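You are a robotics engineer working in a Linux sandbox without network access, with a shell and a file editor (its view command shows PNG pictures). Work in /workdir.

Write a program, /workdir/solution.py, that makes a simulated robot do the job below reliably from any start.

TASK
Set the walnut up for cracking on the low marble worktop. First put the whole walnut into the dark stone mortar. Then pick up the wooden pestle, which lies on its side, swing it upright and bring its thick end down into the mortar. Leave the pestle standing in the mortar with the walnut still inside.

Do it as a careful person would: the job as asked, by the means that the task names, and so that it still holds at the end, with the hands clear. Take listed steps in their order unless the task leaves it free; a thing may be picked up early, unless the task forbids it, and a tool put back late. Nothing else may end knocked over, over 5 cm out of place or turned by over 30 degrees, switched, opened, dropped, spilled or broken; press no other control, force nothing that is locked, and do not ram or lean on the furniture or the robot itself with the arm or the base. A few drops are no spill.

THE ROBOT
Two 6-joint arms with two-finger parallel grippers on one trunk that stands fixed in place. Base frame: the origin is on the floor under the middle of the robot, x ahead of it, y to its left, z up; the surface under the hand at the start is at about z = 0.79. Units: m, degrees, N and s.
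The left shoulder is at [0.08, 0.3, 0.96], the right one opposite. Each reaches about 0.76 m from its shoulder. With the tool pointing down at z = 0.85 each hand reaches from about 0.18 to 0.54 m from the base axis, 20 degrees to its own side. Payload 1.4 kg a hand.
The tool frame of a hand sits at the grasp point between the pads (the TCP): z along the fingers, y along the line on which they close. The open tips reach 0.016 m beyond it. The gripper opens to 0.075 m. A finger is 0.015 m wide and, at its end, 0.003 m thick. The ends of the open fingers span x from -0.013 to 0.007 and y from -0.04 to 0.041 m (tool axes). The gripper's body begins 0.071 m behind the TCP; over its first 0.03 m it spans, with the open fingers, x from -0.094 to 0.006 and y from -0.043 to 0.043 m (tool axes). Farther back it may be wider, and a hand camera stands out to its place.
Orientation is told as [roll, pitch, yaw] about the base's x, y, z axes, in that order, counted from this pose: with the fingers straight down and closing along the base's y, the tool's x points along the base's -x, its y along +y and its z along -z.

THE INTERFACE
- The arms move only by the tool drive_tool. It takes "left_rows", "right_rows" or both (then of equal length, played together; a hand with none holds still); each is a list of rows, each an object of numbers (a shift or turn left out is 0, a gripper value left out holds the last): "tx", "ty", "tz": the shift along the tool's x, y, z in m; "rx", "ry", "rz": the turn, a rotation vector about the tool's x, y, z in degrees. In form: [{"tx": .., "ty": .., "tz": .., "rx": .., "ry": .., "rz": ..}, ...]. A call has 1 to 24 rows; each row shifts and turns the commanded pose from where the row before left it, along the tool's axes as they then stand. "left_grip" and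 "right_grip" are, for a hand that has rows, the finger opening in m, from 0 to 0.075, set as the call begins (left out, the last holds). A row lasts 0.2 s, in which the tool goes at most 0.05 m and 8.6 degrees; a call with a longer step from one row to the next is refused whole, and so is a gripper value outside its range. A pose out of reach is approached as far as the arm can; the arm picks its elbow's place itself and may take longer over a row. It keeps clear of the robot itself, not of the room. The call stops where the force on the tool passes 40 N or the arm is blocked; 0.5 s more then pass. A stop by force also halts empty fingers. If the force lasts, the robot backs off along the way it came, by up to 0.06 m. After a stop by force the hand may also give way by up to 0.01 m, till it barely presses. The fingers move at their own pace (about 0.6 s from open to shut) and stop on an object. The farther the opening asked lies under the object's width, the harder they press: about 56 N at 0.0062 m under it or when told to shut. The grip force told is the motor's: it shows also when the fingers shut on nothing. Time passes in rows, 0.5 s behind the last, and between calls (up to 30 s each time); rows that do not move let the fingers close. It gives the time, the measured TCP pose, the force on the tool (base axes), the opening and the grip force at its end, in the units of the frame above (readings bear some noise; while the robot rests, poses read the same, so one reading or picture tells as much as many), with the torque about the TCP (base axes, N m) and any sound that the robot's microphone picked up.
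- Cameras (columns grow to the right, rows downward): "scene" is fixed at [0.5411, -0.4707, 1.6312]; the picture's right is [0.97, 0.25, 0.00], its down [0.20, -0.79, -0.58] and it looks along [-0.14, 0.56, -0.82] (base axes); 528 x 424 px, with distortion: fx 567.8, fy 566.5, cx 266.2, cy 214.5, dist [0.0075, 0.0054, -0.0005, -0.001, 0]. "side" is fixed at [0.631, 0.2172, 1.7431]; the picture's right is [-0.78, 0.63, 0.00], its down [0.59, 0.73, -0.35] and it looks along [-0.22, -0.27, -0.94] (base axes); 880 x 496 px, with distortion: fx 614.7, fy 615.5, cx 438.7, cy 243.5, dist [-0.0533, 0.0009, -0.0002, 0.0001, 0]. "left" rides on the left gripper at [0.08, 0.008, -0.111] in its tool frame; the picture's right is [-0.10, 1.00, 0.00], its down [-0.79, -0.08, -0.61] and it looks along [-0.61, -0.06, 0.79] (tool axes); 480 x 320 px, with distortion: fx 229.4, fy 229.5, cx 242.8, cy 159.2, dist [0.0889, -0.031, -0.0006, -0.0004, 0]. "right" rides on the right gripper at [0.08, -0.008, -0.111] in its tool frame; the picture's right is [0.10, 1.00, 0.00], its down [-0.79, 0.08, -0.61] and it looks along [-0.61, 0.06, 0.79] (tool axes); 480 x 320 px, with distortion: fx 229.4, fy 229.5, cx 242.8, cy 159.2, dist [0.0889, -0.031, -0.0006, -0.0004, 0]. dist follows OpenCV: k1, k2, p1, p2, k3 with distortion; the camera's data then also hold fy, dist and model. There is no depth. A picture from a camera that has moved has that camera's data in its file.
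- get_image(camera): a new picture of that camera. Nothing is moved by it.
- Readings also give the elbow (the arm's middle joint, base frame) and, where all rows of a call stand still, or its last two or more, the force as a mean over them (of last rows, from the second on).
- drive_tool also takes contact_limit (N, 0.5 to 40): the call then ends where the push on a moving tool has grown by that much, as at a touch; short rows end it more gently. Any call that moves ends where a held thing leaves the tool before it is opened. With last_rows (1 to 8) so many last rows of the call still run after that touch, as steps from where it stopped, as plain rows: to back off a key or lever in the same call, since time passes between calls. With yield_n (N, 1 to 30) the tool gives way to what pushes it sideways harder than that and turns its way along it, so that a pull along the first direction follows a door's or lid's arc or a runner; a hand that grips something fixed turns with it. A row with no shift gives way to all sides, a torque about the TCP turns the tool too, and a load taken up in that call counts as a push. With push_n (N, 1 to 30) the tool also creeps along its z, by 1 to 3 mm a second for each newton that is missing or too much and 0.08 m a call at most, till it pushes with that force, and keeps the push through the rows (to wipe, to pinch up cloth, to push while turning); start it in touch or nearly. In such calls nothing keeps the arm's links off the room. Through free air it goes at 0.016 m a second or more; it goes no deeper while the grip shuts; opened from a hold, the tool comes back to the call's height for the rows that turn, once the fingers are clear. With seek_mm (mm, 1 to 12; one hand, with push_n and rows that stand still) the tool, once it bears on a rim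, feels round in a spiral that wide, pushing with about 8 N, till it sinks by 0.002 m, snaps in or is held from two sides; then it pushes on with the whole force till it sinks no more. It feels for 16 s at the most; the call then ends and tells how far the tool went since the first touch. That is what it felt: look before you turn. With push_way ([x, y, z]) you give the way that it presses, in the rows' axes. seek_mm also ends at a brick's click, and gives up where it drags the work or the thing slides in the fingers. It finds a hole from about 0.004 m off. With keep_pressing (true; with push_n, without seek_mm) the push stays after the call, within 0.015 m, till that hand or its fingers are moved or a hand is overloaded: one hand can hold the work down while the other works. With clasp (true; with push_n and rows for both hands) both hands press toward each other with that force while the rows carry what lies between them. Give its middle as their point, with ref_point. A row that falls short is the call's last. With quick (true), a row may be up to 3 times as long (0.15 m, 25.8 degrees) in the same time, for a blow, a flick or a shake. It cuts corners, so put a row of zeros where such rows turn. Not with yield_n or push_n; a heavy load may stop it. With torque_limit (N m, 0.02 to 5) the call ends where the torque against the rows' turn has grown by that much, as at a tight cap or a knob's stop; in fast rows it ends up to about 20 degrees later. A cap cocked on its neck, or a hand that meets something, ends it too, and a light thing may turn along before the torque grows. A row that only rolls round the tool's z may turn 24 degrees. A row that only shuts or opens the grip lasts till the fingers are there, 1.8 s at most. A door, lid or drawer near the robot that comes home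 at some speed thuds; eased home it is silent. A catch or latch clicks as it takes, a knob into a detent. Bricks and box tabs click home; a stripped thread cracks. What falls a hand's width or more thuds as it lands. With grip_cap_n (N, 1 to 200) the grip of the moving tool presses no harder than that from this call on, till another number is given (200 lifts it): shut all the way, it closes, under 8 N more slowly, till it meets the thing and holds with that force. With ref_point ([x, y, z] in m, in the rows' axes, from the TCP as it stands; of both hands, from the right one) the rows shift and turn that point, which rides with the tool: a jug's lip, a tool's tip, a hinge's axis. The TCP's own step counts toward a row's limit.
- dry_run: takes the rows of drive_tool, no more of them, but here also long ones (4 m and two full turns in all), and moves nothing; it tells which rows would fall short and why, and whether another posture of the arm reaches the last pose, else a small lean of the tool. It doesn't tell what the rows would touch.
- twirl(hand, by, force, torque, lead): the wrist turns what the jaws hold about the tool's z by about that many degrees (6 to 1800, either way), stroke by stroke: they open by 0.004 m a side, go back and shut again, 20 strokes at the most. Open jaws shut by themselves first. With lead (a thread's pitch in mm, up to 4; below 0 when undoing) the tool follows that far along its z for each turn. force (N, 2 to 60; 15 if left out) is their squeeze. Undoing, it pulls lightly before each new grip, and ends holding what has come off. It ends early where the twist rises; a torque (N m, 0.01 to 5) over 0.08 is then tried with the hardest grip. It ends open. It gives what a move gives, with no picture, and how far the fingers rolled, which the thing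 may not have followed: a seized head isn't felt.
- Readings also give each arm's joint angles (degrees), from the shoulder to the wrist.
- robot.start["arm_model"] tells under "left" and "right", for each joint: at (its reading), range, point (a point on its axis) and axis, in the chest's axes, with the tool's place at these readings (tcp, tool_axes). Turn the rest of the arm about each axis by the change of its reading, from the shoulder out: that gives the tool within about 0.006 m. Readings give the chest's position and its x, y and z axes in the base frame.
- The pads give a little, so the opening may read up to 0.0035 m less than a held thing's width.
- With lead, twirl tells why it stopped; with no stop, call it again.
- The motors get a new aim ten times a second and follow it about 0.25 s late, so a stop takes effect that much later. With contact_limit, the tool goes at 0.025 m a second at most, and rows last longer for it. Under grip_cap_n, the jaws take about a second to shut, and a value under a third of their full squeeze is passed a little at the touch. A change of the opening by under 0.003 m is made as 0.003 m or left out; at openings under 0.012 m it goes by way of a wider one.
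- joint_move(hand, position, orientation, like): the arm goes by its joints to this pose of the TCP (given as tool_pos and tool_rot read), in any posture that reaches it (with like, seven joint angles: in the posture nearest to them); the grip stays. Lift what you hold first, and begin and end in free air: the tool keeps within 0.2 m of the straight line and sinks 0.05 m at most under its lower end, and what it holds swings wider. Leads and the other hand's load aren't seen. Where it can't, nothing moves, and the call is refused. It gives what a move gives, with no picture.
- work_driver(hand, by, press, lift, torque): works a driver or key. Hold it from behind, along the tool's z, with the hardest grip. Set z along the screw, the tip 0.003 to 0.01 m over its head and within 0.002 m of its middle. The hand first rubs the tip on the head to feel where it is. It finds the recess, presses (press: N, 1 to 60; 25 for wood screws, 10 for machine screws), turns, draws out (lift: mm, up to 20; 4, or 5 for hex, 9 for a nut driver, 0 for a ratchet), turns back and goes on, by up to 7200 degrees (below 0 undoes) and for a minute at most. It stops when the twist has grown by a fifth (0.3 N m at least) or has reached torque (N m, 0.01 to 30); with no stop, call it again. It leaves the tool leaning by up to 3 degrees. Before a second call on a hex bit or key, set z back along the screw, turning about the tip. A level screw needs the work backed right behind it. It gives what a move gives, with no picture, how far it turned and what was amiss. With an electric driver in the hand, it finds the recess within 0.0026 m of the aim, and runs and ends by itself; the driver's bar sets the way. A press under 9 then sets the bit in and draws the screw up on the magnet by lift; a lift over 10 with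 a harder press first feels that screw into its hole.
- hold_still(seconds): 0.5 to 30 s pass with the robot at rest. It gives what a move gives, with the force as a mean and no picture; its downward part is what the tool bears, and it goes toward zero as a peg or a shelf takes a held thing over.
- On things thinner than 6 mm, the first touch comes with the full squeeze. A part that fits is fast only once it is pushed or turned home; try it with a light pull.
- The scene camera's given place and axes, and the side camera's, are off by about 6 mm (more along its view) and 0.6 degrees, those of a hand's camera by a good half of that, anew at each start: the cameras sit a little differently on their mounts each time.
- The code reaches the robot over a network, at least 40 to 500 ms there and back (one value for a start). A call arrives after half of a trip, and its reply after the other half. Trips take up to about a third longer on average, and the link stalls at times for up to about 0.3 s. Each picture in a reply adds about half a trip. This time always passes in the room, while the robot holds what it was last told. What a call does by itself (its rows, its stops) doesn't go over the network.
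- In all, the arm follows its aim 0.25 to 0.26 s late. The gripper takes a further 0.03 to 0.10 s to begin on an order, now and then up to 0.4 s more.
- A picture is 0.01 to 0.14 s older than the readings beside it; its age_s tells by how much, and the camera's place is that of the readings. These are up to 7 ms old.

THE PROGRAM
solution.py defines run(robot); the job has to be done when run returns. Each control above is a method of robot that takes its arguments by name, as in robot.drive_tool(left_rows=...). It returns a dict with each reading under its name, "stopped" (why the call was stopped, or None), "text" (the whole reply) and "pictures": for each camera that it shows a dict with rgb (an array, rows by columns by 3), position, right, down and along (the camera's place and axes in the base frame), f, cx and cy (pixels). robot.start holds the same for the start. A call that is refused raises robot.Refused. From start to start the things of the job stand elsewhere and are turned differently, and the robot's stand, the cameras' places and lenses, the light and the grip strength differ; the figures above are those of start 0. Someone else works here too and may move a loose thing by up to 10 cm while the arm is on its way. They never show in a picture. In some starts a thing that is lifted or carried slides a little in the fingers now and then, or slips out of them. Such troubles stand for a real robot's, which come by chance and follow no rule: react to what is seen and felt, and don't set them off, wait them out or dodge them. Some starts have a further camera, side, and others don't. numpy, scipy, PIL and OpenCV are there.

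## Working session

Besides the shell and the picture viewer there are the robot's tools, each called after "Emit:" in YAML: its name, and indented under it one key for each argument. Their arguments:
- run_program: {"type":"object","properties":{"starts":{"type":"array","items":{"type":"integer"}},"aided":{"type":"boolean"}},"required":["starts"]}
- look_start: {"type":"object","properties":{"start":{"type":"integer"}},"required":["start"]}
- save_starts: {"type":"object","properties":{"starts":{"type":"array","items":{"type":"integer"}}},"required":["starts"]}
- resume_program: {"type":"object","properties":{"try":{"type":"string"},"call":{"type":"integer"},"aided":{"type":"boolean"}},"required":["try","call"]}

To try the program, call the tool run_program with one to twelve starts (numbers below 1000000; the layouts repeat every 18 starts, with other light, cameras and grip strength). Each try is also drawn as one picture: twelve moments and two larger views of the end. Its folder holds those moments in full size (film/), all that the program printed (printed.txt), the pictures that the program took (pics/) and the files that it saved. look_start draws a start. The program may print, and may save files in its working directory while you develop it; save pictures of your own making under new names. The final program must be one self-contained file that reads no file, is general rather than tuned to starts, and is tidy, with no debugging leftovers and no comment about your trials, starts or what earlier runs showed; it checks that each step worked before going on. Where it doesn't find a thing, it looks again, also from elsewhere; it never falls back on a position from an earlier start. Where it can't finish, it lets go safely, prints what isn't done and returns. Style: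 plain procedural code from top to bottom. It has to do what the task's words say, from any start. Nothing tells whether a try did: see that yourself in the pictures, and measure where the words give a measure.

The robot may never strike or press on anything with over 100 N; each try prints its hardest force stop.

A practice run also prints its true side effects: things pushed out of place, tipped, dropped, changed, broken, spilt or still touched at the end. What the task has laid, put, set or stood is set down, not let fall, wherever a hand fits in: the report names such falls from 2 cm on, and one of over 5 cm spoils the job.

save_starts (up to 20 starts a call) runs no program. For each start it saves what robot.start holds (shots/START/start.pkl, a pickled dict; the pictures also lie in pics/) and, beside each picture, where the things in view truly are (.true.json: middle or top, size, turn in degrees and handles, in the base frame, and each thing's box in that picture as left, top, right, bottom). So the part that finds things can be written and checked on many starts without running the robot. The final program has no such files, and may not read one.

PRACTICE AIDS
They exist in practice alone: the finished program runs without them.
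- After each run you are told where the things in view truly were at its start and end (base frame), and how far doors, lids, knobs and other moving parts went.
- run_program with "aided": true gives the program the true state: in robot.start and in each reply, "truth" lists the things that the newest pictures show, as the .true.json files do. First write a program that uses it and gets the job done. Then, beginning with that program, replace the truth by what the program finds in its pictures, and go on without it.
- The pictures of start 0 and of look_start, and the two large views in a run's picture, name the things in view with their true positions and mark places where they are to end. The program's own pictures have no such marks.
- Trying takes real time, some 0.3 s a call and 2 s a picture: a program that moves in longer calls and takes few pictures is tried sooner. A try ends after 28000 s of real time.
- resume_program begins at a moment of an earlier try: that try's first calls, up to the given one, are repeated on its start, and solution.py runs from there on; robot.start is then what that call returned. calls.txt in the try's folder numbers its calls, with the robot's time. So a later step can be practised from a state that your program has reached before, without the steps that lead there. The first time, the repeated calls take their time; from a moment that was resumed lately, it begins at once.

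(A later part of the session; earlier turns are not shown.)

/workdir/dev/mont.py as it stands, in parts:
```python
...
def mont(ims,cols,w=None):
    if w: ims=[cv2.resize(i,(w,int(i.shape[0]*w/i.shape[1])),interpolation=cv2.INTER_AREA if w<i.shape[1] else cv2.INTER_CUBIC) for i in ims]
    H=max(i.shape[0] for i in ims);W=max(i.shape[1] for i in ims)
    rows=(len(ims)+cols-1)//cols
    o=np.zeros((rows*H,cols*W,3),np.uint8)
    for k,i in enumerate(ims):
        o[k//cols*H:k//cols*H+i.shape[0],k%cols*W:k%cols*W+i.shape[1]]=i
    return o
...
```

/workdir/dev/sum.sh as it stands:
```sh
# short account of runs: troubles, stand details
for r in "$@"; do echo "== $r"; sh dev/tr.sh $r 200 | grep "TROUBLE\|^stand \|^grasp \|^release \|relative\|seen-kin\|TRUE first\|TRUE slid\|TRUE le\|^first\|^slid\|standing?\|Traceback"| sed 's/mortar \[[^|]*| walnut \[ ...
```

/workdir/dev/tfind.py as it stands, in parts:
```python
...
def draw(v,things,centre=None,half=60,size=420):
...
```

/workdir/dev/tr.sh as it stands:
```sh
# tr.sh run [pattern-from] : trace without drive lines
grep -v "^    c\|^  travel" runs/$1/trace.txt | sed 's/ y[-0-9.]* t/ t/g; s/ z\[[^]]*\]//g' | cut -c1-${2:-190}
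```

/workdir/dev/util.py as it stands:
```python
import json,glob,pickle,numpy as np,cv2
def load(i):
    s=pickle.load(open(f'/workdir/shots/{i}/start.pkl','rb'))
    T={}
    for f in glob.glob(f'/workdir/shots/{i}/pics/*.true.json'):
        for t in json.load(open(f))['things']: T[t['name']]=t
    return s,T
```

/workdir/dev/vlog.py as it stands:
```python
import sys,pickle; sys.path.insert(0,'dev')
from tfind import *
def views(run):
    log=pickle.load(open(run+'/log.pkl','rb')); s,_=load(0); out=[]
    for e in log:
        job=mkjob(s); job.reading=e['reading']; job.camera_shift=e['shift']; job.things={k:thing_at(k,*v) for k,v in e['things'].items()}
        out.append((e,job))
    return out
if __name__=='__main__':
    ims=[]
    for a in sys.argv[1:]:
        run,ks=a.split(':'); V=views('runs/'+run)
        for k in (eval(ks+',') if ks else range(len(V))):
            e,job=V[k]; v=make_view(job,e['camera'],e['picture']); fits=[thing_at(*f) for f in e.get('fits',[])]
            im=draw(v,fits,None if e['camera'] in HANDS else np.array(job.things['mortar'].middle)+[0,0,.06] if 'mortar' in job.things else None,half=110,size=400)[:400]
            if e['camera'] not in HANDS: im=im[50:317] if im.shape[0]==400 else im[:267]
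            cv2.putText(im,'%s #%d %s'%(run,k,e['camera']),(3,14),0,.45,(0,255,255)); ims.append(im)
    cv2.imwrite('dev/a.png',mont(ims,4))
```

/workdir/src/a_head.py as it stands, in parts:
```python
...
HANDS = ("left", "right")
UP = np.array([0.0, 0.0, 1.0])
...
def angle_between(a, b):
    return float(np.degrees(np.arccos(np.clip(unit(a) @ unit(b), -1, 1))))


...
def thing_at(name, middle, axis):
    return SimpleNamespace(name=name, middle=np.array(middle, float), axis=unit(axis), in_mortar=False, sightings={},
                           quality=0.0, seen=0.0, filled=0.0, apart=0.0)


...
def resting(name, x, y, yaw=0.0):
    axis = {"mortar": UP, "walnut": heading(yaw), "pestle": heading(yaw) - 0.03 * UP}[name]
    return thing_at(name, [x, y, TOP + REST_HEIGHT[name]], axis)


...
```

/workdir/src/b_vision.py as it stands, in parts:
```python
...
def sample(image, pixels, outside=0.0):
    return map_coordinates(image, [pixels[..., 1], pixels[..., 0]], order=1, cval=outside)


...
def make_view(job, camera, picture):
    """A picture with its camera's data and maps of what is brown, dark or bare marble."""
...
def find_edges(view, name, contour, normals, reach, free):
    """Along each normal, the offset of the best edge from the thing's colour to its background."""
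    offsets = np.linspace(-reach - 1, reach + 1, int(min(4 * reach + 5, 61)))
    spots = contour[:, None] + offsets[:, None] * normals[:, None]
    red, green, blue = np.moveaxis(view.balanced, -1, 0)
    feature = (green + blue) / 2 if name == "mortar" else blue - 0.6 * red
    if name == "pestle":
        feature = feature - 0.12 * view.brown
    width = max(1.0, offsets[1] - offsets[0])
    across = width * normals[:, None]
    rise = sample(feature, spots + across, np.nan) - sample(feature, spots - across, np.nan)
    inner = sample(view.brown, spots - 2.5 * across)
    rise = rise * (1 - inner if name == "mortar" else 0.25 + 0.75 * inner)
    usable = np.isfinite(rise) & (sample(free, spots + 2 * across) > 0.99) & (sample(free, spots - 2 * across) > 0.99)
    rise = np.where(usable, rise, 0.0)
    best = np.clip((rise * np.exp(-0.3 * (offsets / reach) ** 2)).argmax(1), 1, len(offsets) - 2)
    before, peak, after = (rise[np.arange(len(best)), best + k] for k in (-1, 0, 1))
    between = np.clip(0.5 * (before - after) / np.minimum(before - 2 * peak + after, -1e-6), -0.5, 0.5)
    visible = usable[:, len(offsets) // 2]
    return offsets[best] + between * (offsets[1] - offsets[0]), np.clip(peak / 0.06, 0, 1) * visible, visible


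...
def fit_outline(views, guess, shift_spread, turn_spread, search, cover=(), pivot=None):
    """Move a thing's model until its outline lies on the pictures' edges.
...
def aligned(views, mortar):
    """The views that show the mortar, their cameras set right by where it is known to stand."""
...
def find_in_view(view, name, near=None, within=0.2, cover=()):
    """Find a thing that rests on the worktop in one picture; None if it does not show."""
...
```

```bash
cd /workdir; for s in 28 29 35; do sh dev/sum.sh 012_start$s; grep "^sighted\|^from hand\|^loose" runs/012_start$s/trace.txt | cut -c1-140; done; sed -n 1,22p runs/012_start35/trace.txt | cut -c1-150; python3 dev/vlog.py 012_start28:27,28 012_start29:28,29
```

```text
== 012_start28
release 0.8845000000000001 [45.0, 0.01, 0.007] [ 0.6874 -0.114   0.8885]
grasp (-inf, None) False
grasp ((6.485105464764423), (0.128)) 4.999999999999992
stand 3.7 [0.0, -120.0, 22.0, 0.024] [ 0.36 -0.18 -0.  ]
  err: kin [-5. 16. 25.] seen [-5. -0.  2.] tilt kin 1.0 seen 4.0 true 4
TRUE first touch [-0.014 -0.018  0.03 ] #28 pestle [0.669, -0.118, 0.946] t2 |
TRUE slid [-0.007 -0.019  0.03 ] #29 pestle [0.67, -0.119, 0.946] t2 |
TRUE slid [-0.008 -0.016  0.001] #30 pestle [0.67, -0.118, 0.918] t2 |
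TRUE leaned #31 pestle [0.657, -0.131, 0.916] t14 |
TRUE let go #32 pestle [0.655, -0.137, 0.915] t19 |
standing? [0.6  0.39] #33 pestle [ 0.6531 -0.1479  0.9162] [-0.11 -0.15  0.98] q 0.39 vs truth [ -2. -11.   1.]
standing? [0.97 0.82] #35 pestle [ 0.6484 -0.1397  0.9162] [-0.19 -0.02  0.98] q 0.82 vs truth [-7. -3.  1.]
loose 0.80 steady 0.79
loose 0.75 steady 0.72
loose 0.91 steady 0.87
loose 0.85 steady 0.86
from hand #27 mortar [ 0.679  -0.1185  0.8356] [0.03 0.04 1.  ] q 0.94 seen 0.94 fill 0.93 apart 0.99 strain 2.3 vs truth [ -6. -10. -12.]
sighted #27 pestle [ 0.6659 -0.1479  1.0206] [ 0.07 -0.03  1.  ] q 0.57 seen 0.90 fill 0.64 apart 0.40 strain 2.2 vs truth [ -5. -16.   5.]
sighted #27 pestle [ 0.66   -0.1586  1.04  ] [ 0.05 -0.05  1.  ] q 0.47 seen 0.87 fill 0.58 apart 0.42 strain 2.7 vs truth [-11. -27.  24.]
sighted #27 pestle [ 0.6668 -0.147   1.0183] [ 0.06 -0.03  1.  ] q 0.57 seen 0.91 fill 0.65 apart 0.40 strain 1.7 vs truth [ -4. -15.   2.]
from hand #34 mortar [ 0.6815 -0.1141  0.8426] [0.02 0.03 1.  ] q 0.90 seen 1.00 fill 0.81 apart 0.92 strain 1.4 vs truth [-3. -5. -5.]
== 012_start29
release 0.8845000000000001 [55.0, 0.015, 0.008] [ 0.6957 -0.0291  0.8921]
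grasp (-inf, None) False
grasp ((6.450000000000001), (0.128)) 9.999999999999975
stand 4.74 [0.0, -90.0, 25.0, 0.025] [ 0.9  0.9 -0. ]
  err: kin [-24. -13.  33.] seen [-1. -7. -1.] tilt kin 0.6 seen 3.4 true 4
TRUE first touch [-0.004 -0.034 -0.003] #35 pestle [0.679, -0.051, 0.922] t1 |
TRUE leaned #36 pestle [0.671, -0.071, 0.915] t18 |
TRUE let go #37 pestle [0.67, -0.071, 0.915] t19 |
standing? [0.69 0.84] #38 pestle [0.6755 0.0105 0.9171] [-0.06  0.13  0.99] q 0.69 vs truth [ 6. 82.  2.]
from hand #17 mortar [ 0.6848 -0.0295  0.8446] [ 0.05 -0.04  1.  ] q 0.77 seen 0.85 fill 0.86 apart 1.00 strain 1.5 vs truth [-0.  2. -3.]
loose 0.55 steady 0.25
loose 0.49 steady 0.43
loose 0.51 steady 0.47
loose 0.85 steady 0.85
loose 0.88 steady 0.86
from hand #34 mortar [ 0.6789 -0.0371  0.8375] [ 0.04 -0.    1.  ] q 0.77 seen 1.00 fill 0.97 apart 0.93 strain 1.2 vs truth [ -6.  -5. -10.
sighted #34 pestle [ 0.6977 -0.0338  1.018 ] [-0.04  0.    1.  ] q 0.44 seen 0.73 fill 0.51 apart 0.62 strain 2.3 vs truth [ 3.  3. 13.]
sighted #34 pestle [ 0.6944 -0.0351  1.0403] [-0.04  0.02  1.  ] q 0.31 seen 0.67 fill 0.42 apart 0.58 strain 1.8 vs truth [-1.  2. 35.]
sighted #34 pestle [ 0.6983 -0.0329  1.0038] [-0.06 -0.01  1.  ] q 0.56 seen 0.75 fill 0.57 apart 0.61 strain 2.5 vs truth [ 3.  4. -1.]
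== 012_start35
TROUBLE the mortar has been moved
release 0.8645 [15.0, 0.0, 0.006] [ 0.4151 -0.0174  0.8664]
grasp (-inf, None) False
grasp ((6.533333333333333), (0.128)) 4.999999999999919
stand 4.57 [0.0, 90.0, 21.0, 0.027] [-0.36 -1.08 -0.  ]
  err: kin [11.  1.  4.] seen [ 2.  2. -7.] tilt kin 0.9 seen 8.1 true 9
TRUE first touch [0.022 0.012 0.005] #31 pestle [0.427, -0.01, 0.929] t2 |
TRUE leaned #32 pestle [0.439, 0.007, 0.93] t13 |
TRUE let go #33 pestle [0.443, 0.005, 0.915] t18 |
standing? [0.84 1.  ] #34 pestle [0.4313 0.0109 0.9151] [0.22 0.1  0.97] q 0.84 vs truth [-12.   6.   0.]
loose 0.86 steady 0.86
loose 0.87 steady 0.83
loose 0.89 steady 0.90
loose 0.82 steady 0.84
from hand #30 mortar [ 0.4213 -0.0114  0.8561] [-0.07  0.02  1.  ] q 0.88 seen 0.84 fill 0.99 apart 1.00 strain 1.6 vs truth [12. 10.  8.]
sighted #30 pestle [ 0.3956 -0.0023  1.0196] [-0.09  0.11  0.99] q 0.88 seen 0.75 fill 0.73 apart 0.70 strain 2.3 vs truth [-10.   5.  -7.]
sighted #30 pestle [ 0.3888 -0.0097  1.0331] [-0.09  0.09  0.99] q 0.79 seen 0.71 fill 0.73 apart 0.70 strain 2.5 vs truth [-17.  -3.   6.]
sighted #30 pestle [3.9890e-01 2.0000e-04 1.0141e+00] [-0.09  0.12  0.99] q 0.85 seen 0.78 fill 0.73 apart 0.70 strain 2.6 vs truth [ -7.   
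TRUE survey #0 mortar [0.471, -0.015, 0.848] y-74.0 t0 z[0.79, 0.906] | walnut [0.595, -0.103, 0.806] y146.0 t0 z[0.79, 0.821] | pestle [0.55, 0.2, 0.
scene #0 mortar [ 0.4584 -0.0114  0.8476] [ 0. -0.  1.] q 0.91 seen 1.00 fill 0.97 apart 1.00 strain 1.4 vs truth [-13.   4.  -0.]
located False #0 mortar [ 0.4584 -0.0114  0.848 ] [0. 0. 1.] q 0.00 vs truth [-13.   4.   0.]
scene #0 pestle [0.5396 0.2017 0.806 ] [ 1.    0.02 -0.03] q 0.71 seen 1.00 fill 0.68 apart 1.00 strain 1.2 vs truth [-10.   2.  -1.]
located False #0 pestle [0.5396 0.2017 0.8065] [ 1.    0.02 -0.03] q 0.00 vs truth [-10.   2.  -1.]
scene #0 walnut [ 0.5808 -0.0994  0.8057] [-0.44  0.9  -0.  ] q 1.00 seen 1.00 fill 0.80 apart 1.00 strain 0.4 vs truth [-14.   4.  -0.]
located False #0 walnut [ 0.5808 -0.0994  0.8055] [-0.44  0.9   0.  ] q 0.00 vs truth [-14.   4.  -1.]
  travel 2 -0.009 [0.079 0.035]
    c2 t5 r n16  -> [0.5143, -0.1265, 0.9562] [0.2, -15.6, 21.2] gap 0.0750 F[-1.2, -0.9, 1.2] 
close #1 walnut [ 0.6031 -0.0968  0.811 ] [-0.6  0.8  0. ] q 0.99 seen 1.00 fill 0.89 apart 1.00 strain 1.1 vs truth [8. 6. 5.]
    c4 t7 r n4 {'right_grip': 0.065, 'grip_cap_n': 200} -> [0.5144, -0.126, 0.9561] [0.1, -15.6, 21.3] gap 0.0650 F[-0.1, -1.3, 1.1] 
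  travel 1 -0.004 [0.045 0.031]
    c5 t9 r n5  -> [0.5858, -0.1003, 0.8633] [0.1, -24.5, 20.5] gap 0.0650 F[-4.9, -1.3, 1.5] 
still? scene 0.010 #2 mortar [ 0.4536 -0.0032  0.8477] [ 0. -0.  1.] q 0.16 seen 0.60 fill 1.00 apart 0.64 strain 0.3 vs truth [46. 18. -0.]
TROUBLE the mortar has been moved
  travel 2 -0.004 [0.027 0.134]
    c7 t14 r n19  -> [0.4114, -0.3008, 0.9401] [0.1, -11.2, 0.0] gap 0.0650 F[1.1, 0.5, 1.9] 
TRUE survey #3 mortar [0.408, -0.021, 0.848] y-75.0 t0 z[0.79, 0.906] | walnut [0.595, -0.103, 0.806] y146.0 t0 z[0.79, 0.821] | pestle [0.55, 0.2, 0.
scene #3 mortar [ 0.3962 -0.0184  0.8486] [0. 0. 1.] q 0.82 seen 1.00 fill 0.97 apart 0.99 strain 1.4 vs truth [-12.   3.   1.]
located False #3 mortar [ 0.3962 -0.0184  0.848 ] [0. 0. 1.] q 0.00 vs truth [-12.   3.   0.]
scene #3 pestle [0.5382 0.2019 0.8063] [ 1.    0.02 -0.03] q 0.73 seen 1.00 fill 0.69 apart 1.00 strain 0.1 vs truth [-12.   2.  -1.]
located False #3 pestle [0.5382 0.2019 0.8065] [ 1.    0.02 -0.03] q 0.00 vs truth [-12.   2.  -1.]
```

View /workdir/runs/012_start35/film.png

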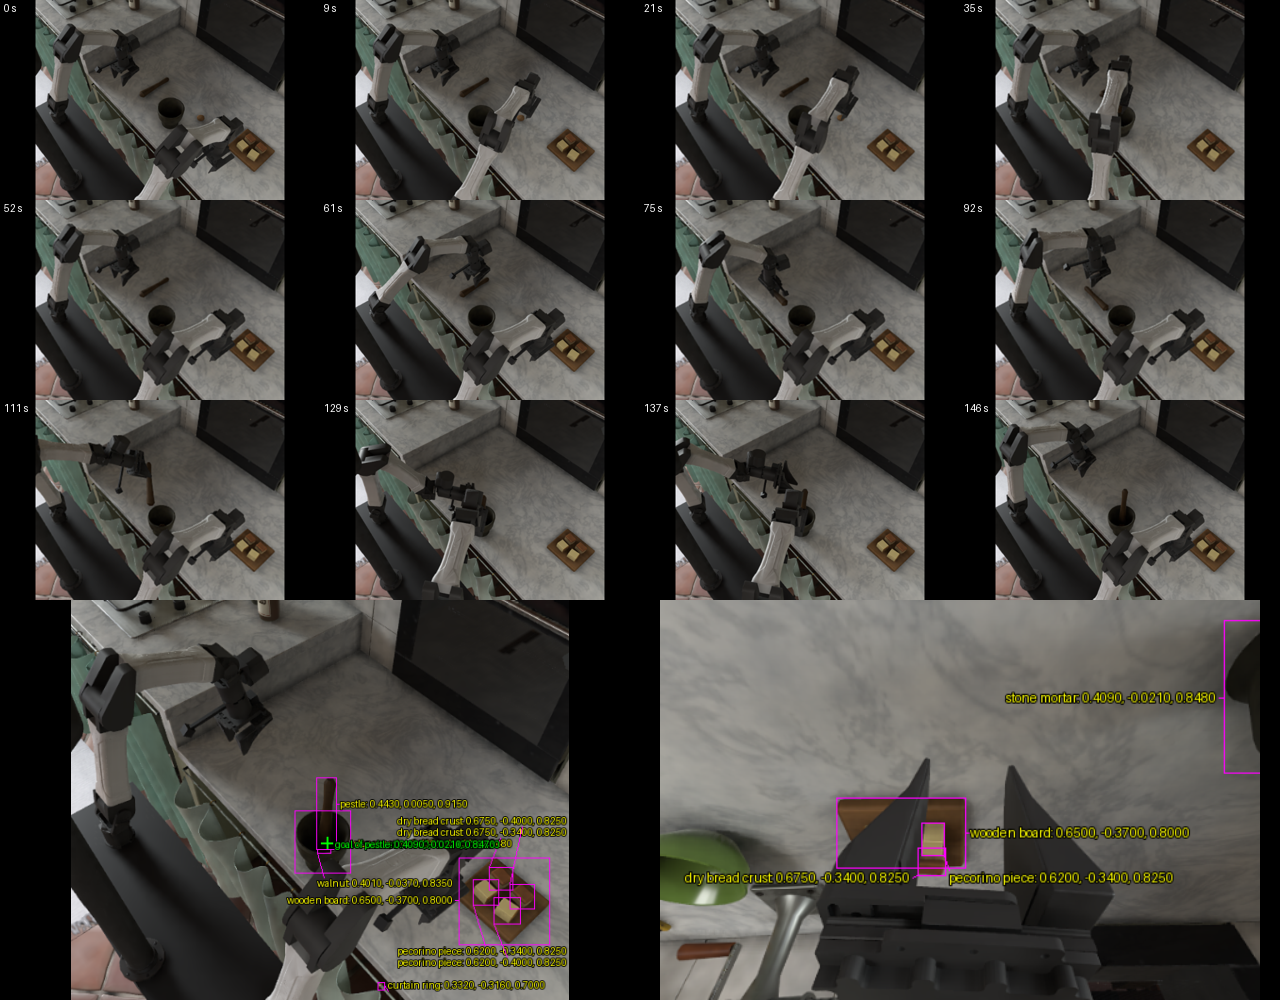

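```bash
cd /workdir && cat > dev/t10.py <<'E'
import sys,glob,re; sys.path.insert(0,'dev')
from vlog import *
def case(run,n=0):
    V=views(run); tr=open(run+'/trace.txt').read().split('\n')
    ks=sorted({int(l.split()[1][1:]) for l in tr if l.startswith('sighted #')})
    out=[]
    for k in ks:
        e,job=V[k]; M=resting('mortar',*job.things['mortar'].middle[:2]); vs=[]
        fits=[thing_at(*f) for f in e['fits'] if f[0]=='pestle']
        for j in (k,k-1,k-2):
            ej,jj=V[j]
            if j<k and ej['camera'] in HANDS: break
            v=make_view(jj,ej['camera'],ej['picture']); m=find_in_view(v,'mortar',M.middle,.06,[fits[0]])
            if m is not None: M.sightings[v.camera]=m; vs.append(v)
        T=e['truth']; rel=np.array(T['pestle']['centre'])-T['stone mortar']['centre']+M.middle
        out.append((k,M,aligned(vs,M),fits,rel,T['pestle']['tilt']))
    return out
if __name__=='__main__':
    ims=[]
    for run in sys.argv[1:]:
        for k,M,vs,fits,rel,tilt in case('runs/'+run):
            best=min(fits,key=lambda f:np.linalg.norm(f.middle-rel))
            for v in vs: ims.append(draw(v,[best,M],M.middle+[0,0,.13],half=110,size=440))
    cv2.imwrite('dev/a.png',mont(ims,3 if len(ims)%3==0 else 4))
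E
python3 dev/t10.py 012_start28 012_start29 012_start35
```

```text
(no output)
```

View /workdir/dev/a.png

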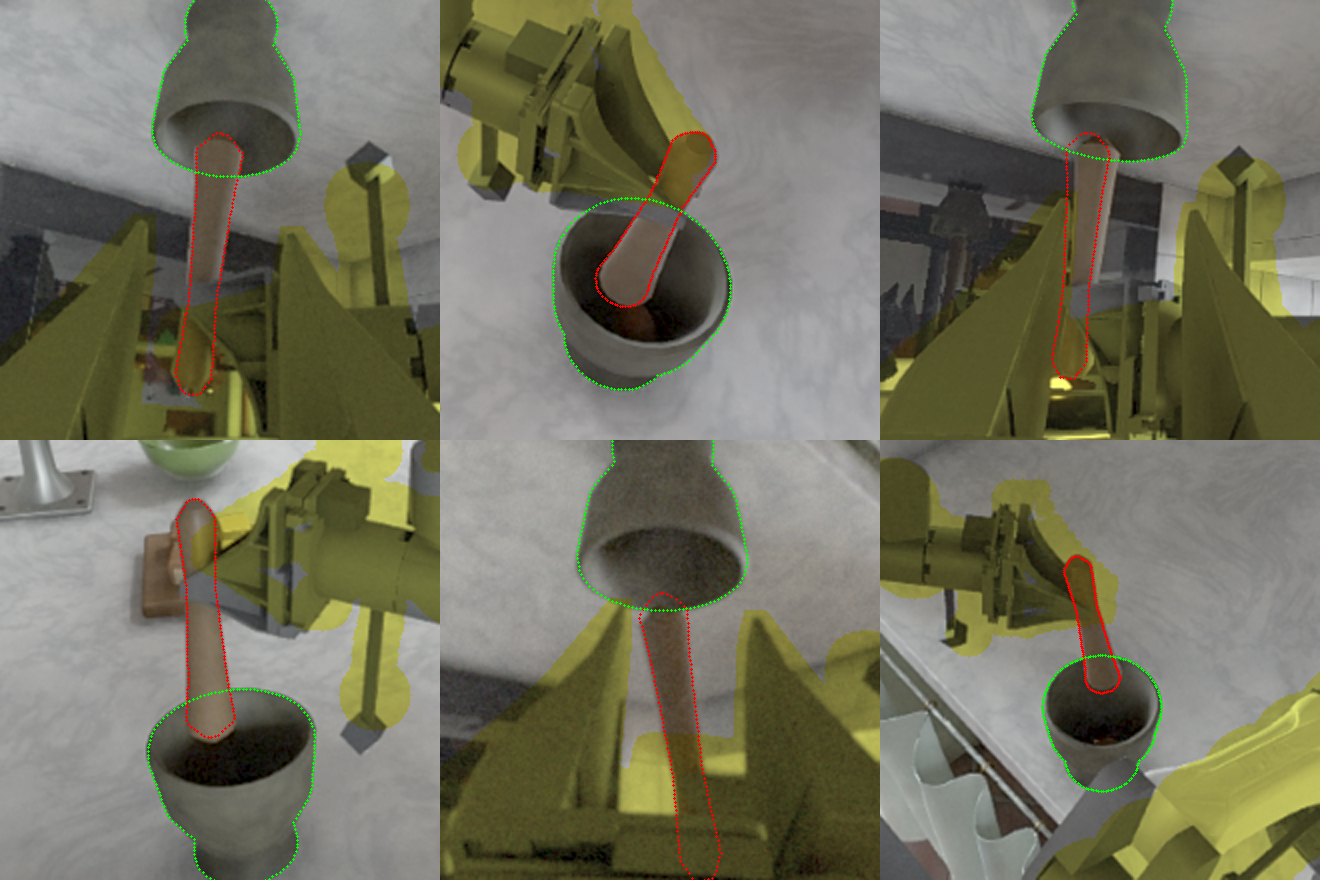

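```bash
cd /workdir && python3 - <<'E'
import re,glob,numpy as np
for run in sorted(glob.glob('runs/01[0-2]_*')):
    L=open(run+'/trace.txt').read().split('\n')
    num=lambda s:np.array([float(x) for x in re.findall(r'-?\d+\.\d+',s)])
    for i,l in enumerate(L):
        if l.startswith('release') and 'inf' not in l: h=num(l); 
        if l.startswith('load') : load=l
        if l.startswith('TRUE at release'):
            tool=num(L[i-1].split('->')[1])[:6]; w=num(l.split('walnut')[1])[:3]; m=num(l.split('mortar')[1])[:3]
            print(run[5:],'mortar',m[:2],'planned h %.3f pitch %d'%(h[0],h[1]),'tool-plan',((tool[:3]-h[-3:])*1e3).round(),'walnut true z-h %.0f'%((w[2]-h[0])*1e3),'off axis',((w-m)[:2]*1e3).round(),'ahead',h[2], 'fall %.0f'%((w[2]-.836)*1e3))
E
python3 - <<'E'
s=open('/workdir/src/b_vision.py').read()
old=s[s.index("    feature = (green + blue) / 2 if name"):s.index("    inner = sample(view.brown, spots - 2.5")]
new='''    features = {"mortar": [(green + blue) / 2], "walnut": [blue - 0.6 * red],
                "pestle": [blue - 0.6 * red - 0.12 * view.brown, 0.6 * (blue - red) - 0.06 * view.brown]}[name]
    across = max(1.0, offsets[1] - offsets[0]) * normals[:, None]
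    rise = np.max([sample(feature, spots + across, np.nan) - sample(feature, spots - across, np.nan) for feature in features], 0)
'''
s=s.replace(old,new)
open('/workdir/src/b_vision.py','w').write(s)
E
cat > dev/t11.py <<'E'
import sys; sys.path.insert(0,'dev')
from t10 import *
for run in sys.argv[1:]:
    for k,M,vs,fits,rel,tilt in case(run):
        for v in vs: v.free=np.maximum(v.free,cv2.dilate((v.brown>.8).astype(np.float32),np.ones((9,9),np.uint8)))
        o=[]
        for dz in (-.02,0,.02):
            f=fit_outline(vs,thing_at('pestle',rel+[.01,-.01,dz],UP),np.diag([.012,.012,.008]),np.diag([4,4,.01]),.025)
            o.append('%s t%.0f q%.2f s%.2f'%(((f.middle-rel)*1e3).round(),angle_between(f.axis,UP),f.quality,f.seen))
        print(run[5:],len(vs),'tilt',tilt,' | '.join(o))
E
python3 dev/t11.py runs/012_* runs/010_*; python3 dev/tfind.py "range(12)" | cut -c1-200 | tail -7
```

```text
010_start3 mortar [ 0.609 -0.066] planned h 0.873 pitch 35 tool-plan [1. 1. 4.] walnut true z-h 0 off axis [22.  7.] ahead 0.02 fall 37
010_start5 mortar [ 0.616 -0.031] planned h 0.877 pitch 45 tool-plan [ -9.  -5. -26.] walnut true z-h -40 off axis [16. 12.] ahead 0.015 fall 1
010_start6 mortar [0.645 0.003] planned h 0.889 pitch 50 tool-plan [1. 1. 5.] walnut true z-h 10 off axis [19.  6.] ahead 0.02 fall 63
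010_start7 mortar [ 0.655 -0.034] planned h 0.885 pitch 50 tool-plan [-0. -0. -1.] walnut true z-h -5 off axis [24. 11.] ahead 0.02 fall 44
010_start8 mortar [ 0.472 -0.039] planned h 0.857 pitch 20 tool-plan [0. 1. 1.] walnut true z-h -3 off axis [7. 4.] ahead 0.0 fall 18
010_start9 mortar [ 0.463 -0.109] planned h 0.857 pitch 15 tool-plan [ 1. -1.  2.] walnut true z-h -2 off axis [5. 2.] ahead 0.0 fall 19
011_start10 mortar [ 0.685 -0.109] planned h 0.889 pitch 45 tool-plan [ 1. -0.  4.] walnut true z-h 7 off axis [ 6. -5.] ahead 0.01 fall 60
011_start11 mortar [ 0.685 -0.032] planned h 0.889 pitch 55 tool-plan [0. 0. 2.] walnut true z-h 6 off axis [18.  8.] ahead 0.015 fall 59
011_start12 mortar [ 0.7   -0.043] planned h 0.897 pitch 55 tool-plan [-1. -0. -1.] walnut true z-h 1 off axis [3. 6.] ahead 0.01 fall 62
011_start13 mortar [ 0.616 -0.156] planned h 0.869 pitch 30 tool-plan [-2.  1. -3.] walnut true z-h -10 off axis [17.  7.] ahead 0.015 fall 23
011_start14 mortar [ 0.691 -0.006] planned h 0.893 pitch 60 tool-plan [ 2. -1.  6.] walnut true z-h 10 off axis [21. 13.] ahead 0.02 fall 67
011_start15 mortar [0.615 0.023] planned h 0.881 pitch 45 tool-plan [-2. -1. -4.] walnut true z-h -2 off axis [19.  9.] ahead 0.02 fall 43
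011_start16 mortar [ 0.548 -0.171] planned h 0.861 pitch 20 tool-plan [1. 1. 2.] walnut true z-h 1 off axis [ 9. -2.] ahead 0.005 fall 26
011_start17 mortar [ 0.471 -0.015] planned h 0.865 pitch 15 tool-plan [-0. -1.  0.] walnut true z-h -7 off axis [ 6. -1.] ahead 0.0 fall 22
012_start28 mortar [ 0.685 -0.109] planned h 0.885 pitch 45 tool-plan [-0.  0. -0.] walnut true z-h 1 off axis [ 6. -3.] ahead 0.01 fall 50
012_start29 mortar [ 0.685 -0.032] planned h 0.885 pitch 55 tool-plan [1. 0. 6.] walnut true z-h 6 off axis [18.  6.] ahead 0.015 fall 55
012_start35 mortar [ 0.408 -0.021] planned h 0.865 pitch 15 tool-plan [-0.  1.  5.] walnut true z-h -3 off axis [11.  4.] ahead 0.0 fall 26
012_start28 2 tilt 4 [-4.  1. -1.] t4 q0.59 s0.92 | [-4.  0.  1.] t4 q0.60 s0.91 | [-5. -1.  4.] t4 q0.58 s0.91
012_start29 2 tilt 4 [-0. -7. -7.] t3 q0.58 s0.77 | [-0. -7. -4.] t3 q0.59 s0.76 | [-1. -7.  1.] t3 q0.55 s0.75
012_start35 2 tilt 9 [  4.   4. -11.] t9 q0.89 s0.77 | [ 0.  0. -4.] t8 q0.86 s0.74 | [-6. -7.  9.] t8 q0.77 s0.71
mortar 24 mean [ 1.2 -0.8  0.9] sd [5.2 7.2 1.5] max [13.2 20.9  3.6] Qmin [0.57 0.68 0.83 0.88 0.49] Qmed [0.91 1.   0.92 1.   0.74]
   false [(0.5, 0.83, 1.0, 0.85, 0.38, 3, 'scene'), (0.38, 1.0, 1.0, 0.88, 0.34, 4, 'scene'), (0.37, 1.0, 1.0, 0.94, 0.34, 8, 'side'), (0.35, 1.0, 1.0, 0.96, 0.33, 2, 'scene')]
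walnut 23 mean [ 0.4 -1.2 -0.1] sd [5.9 9.1 0.2] max [15.1 33.1  0.4] Qmin [0.75 0.7  0.72 0.93 0.48] Qmed [0.96 1.   0.88 1.   0.68]
   false [(0.69, 1.0, 0.68, 0.89, 0.29, 10, 'side'), (0.66, 1.0, 0.69, 0.86, 0.27, 10, 'side'), (0.58, 1.0, 0.65, 0.8, 0.2, 6, 'side'), (0.62, 1.0, 0.64, 0.72, 0.18, 9, 'side')]
pestle 23 mean [ 2.3 -0.1 -0.9] sd [5.2 6.7 0.3] max [12.8 17.5  1.2] Qmin [0.59 0.79 0.7  0.57 0.3 ] Qmed [0.97 1.   0.83 1.   0.6 ]
   false [(0.9, 0.44, 0.88, 0.94, 0.43, 9, 'side'), (0.71, 0.33, 0.78, 0.96, 0.24, 9, 'side'), (0.72, 1.0, 0.73, 0.59, 0.23, 6, 'scene'), (0.68, 1.0, 0.67, 0.61, 0.19, 2, 'scene')]
33.155510663986206
```

```bash
cd /workdir && grep -A14 "^release" runs/010_start5/trace.txt | cut -c1-210
```

```text
release 0.8765000000000001 [45.0, 0.015, 0.006] [ 0.6372 -0.0072  0.882 ]
  travel 1 -0.004 [0.041 0.03 ]
    c23 t24 r n5  -> [0.6397, -0.0019, 0.9428] [-0.6, -49.9, 27.7] gap 0.0292 F[-11.0, -5.7, -1.9] 
still? right 0.007 #15 mortar [ 0.622  -0.0142  0.8631] [-0.05 -0.06  1.  ] q 0.57 seen 0.36 fill 0.88 apart 0.67 strain 1.3 vs truth [ 6. 17. 15.]
still? scene 0.001 #15 mortar [ 0.6035 -0.0312  0.8469] [ 0. -0.  1.] q 0.97 seen 0.58 fill 0.98 apart 1.00 strain 0.1 vs truth [-13.  -0.  -1.]
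still? side 0.003 #15 mortar [ 0.6187 -0.0324  0.8486] [ 0. -0.  1.] q 0.67 seen 0.36 fill 0.98 apart 1.00 strain 0.1 vs truth [ 3. -1.  1.]
    c27 t26 r n4  -> [0.6429, -0.0034, 0.9366] [-0.3, -50.3, 27.3] gap 0.0292 F[-12.5, -6.1, -0.8] 
    c28 t28 r n6  -> [0.6486, -0.0008, 0.9316] [0.2, -51.5, 26.7] gap 0.0292 F[-4.4, -2.4, 7.5] 
    c29 t30 r n8  -> [0.6279, -0.0118, 0.8557] [0.6, -41.2, 26.2] gap 0.0292 F[-12.3, -5.8, 3.5] 
TRUE at release #16 mortar [0.616, -0.031, 0.848] y-144.0 t0 z[0.79, 0.906] | walnut [0.632, -0.019, 0.837] y34.0 t44 z[0.813, 0.861] | pestle [0.5, 0.1, 0.807] y0.0 t92 z[0.785, 0.828] |
    c31 t33 r n4 {'right_grip': 0.039, 'grip_cap_n': 200} -> [0.6299, -0.011, 0.8623] [0.5, -41.9, 26.3] gap 0.0391 F[-6.9, -3.5, -0.3] 
    c32 t35 r n8  -> [0.631, -0.0119, 0.895] [0.2, -44.6, 26.5] gap 0.0391 F[13.9, 7.9, 1.2] 
  travel 4 -0.002 [0.013 0.133]
    c33 t40 r n19  -> [0.4102, -0.2991, 0.9492] [0.3, -12.4, 0.2] gap 0.0391 F[0.7, -0.6, 1.9] 
TRUE survey #18 mortar [0.615, -0.031, 0.848] y-143.0 t0 z[0.79, 0.906] | walnut [0.629, -0.018, 0.836] y48.0 t45 z[0.809, 0.863] | pestle [0.5, 0.1, 0.807] y0.0 t92 z[0.785, 0.828] |
```

```bash
cd /workdir && grep -h "^close.*mortar" runs/01[0-2]_*/trace.txt | cut -c11-140; python3 dev/vlog.py 010_start5:11,13 010_start7:11,13 011_start12:9,11 010_start3:11,13
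```

```text
mortar [ 0.6096 -0.0677  0.849 ] [-0. -0.  1.] q 0.74 seen 0.62 fill 0.94 apart 0.84 strain 0.3 vs truth [ 1. -2.  1.]
mortar [ 0.6265 -0.0133  0.8579] [-0.07 -0.05  1.  ] q 0.70 seen 0.78 fill 0.84 apart 0.87 strain 1.8 vs truth [10. 18. 10.]
mortar [ 0.6445 -0.0038  0.8417] [0.03 0.03 1.  ] q 0.75 seen 0.68 fill 0.99 apart 0.88 strain 1.2 vs truth [-0. -7. -6.]
mortar [ 0.6571 -0.0337  0.851 ] [-0.02 -0.01  1.  ] q 0.71 seen 0.66 fill 0.97 apart 0.90 strain 0.6 vs truth [2. 0. 3.]
mortar [ 0.4703 -0.0396  0.8467] [ 0.04 -0.01  1.  ] q 0.64 seen 0.84 fill 0.84 apart 0.77 strain 0.9 vs truth [-2. -1. -1.]
mortar [ 0.4607 -0.1081  0.8462] [ 0.04 -0.02  1.  ] q 0.66 seen 0.75 fill 0.86 apart 0.87 strain 1.0 vs truth [-2.  1. -2.]
ortar [ 0.6839 -0.1159  0.8417] [0.03 0.04 1.  ] q 0.87 seen 0.68 fill 0.99 apart 0.99 strain 1.4 vs truth [-1. -7. -6.]
ortar [ 0.6839 -0.0329  0.8439] [0.03 0.01 1.  ] q 0.62 seen 0.69 fill 0.98 apart 0.74 strain 0.8 vs truth [-1. -1. -4.]
ortar [ 0.6976 -0.0424  0.8449] [0.02 0.01 1.  ] q 0.71 seen 0.65 fill 0.99 apart 0.73 strain 0.7 vs truth [-2.  1. -3.]
ortar [ 0.6158 -0.1536  0.849 ] [ 0.01 -0.04  1.  ] q 0.84 seen 0.71 fill 0.95 apart 0.90 strain 1.3 vs truth [-0.  2.  1.]
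ortar [ 0.6862 -0.0096  0.845 ] [ 0.03 -0.02  1.  ] q 0.57 seen 0.69 fill 0.98 apart 0.72 strain 0.7 vs truth [-5. -4. -3.]
ortar [0.6126 0.018  0.8427] [ 0.04 -0.    1.  ] q 0.86 seen 0.69 fill 0.97 apart 0.92 strain 1.2 vs truth [-2. -5. -5.]
ortar [ 0.5489 -0.1737  0.8485] [-0.01  0.02  1.  ] q 0.86 seen 0.70 fill 0.90 apart 0.85 strain 0.5 vs truth [ 1. -3.  0.]
mortar [ 0.4863 -0.0136  0.8623] [-0.07 -0.    1.  ] q 0.57 seen 0.81 fill 1.00 apart 0.83 strain 1.6 vs truth [15.  1. 14.]
mortar [ 0.4829 -0.0102  0.8523] [-0.02  0.02  1.  ] q 0.72 seen 0.83 fill 0.79 apart 0.88 strain 1.2 vs truth [12.  5.  4.]
ortar [ 0.6846 -0.1153  0.842 ] [0.03 0.04 1.  ] q 0.76 seen 0.67 fill 0.99 apart 0.88 strain 1.3 vs truth [-0. -6. -6.]
mortar [ 0.6828 -0.0345  0.8423] [ 0.06 -0.01  1.  ] q 0.53 seen 0.64 fill 0.97 apart 0.72 strain 1.1 vs truth [-2. -3. -6.]
mortar [ 0.4202 -0.0136  0.8499] [-0.01  0.01  1.  ] q 0.72 seen 0.82 fill 0.80 apart 0.87 strain 0.6 vs truth [12.  7.  2.]
```

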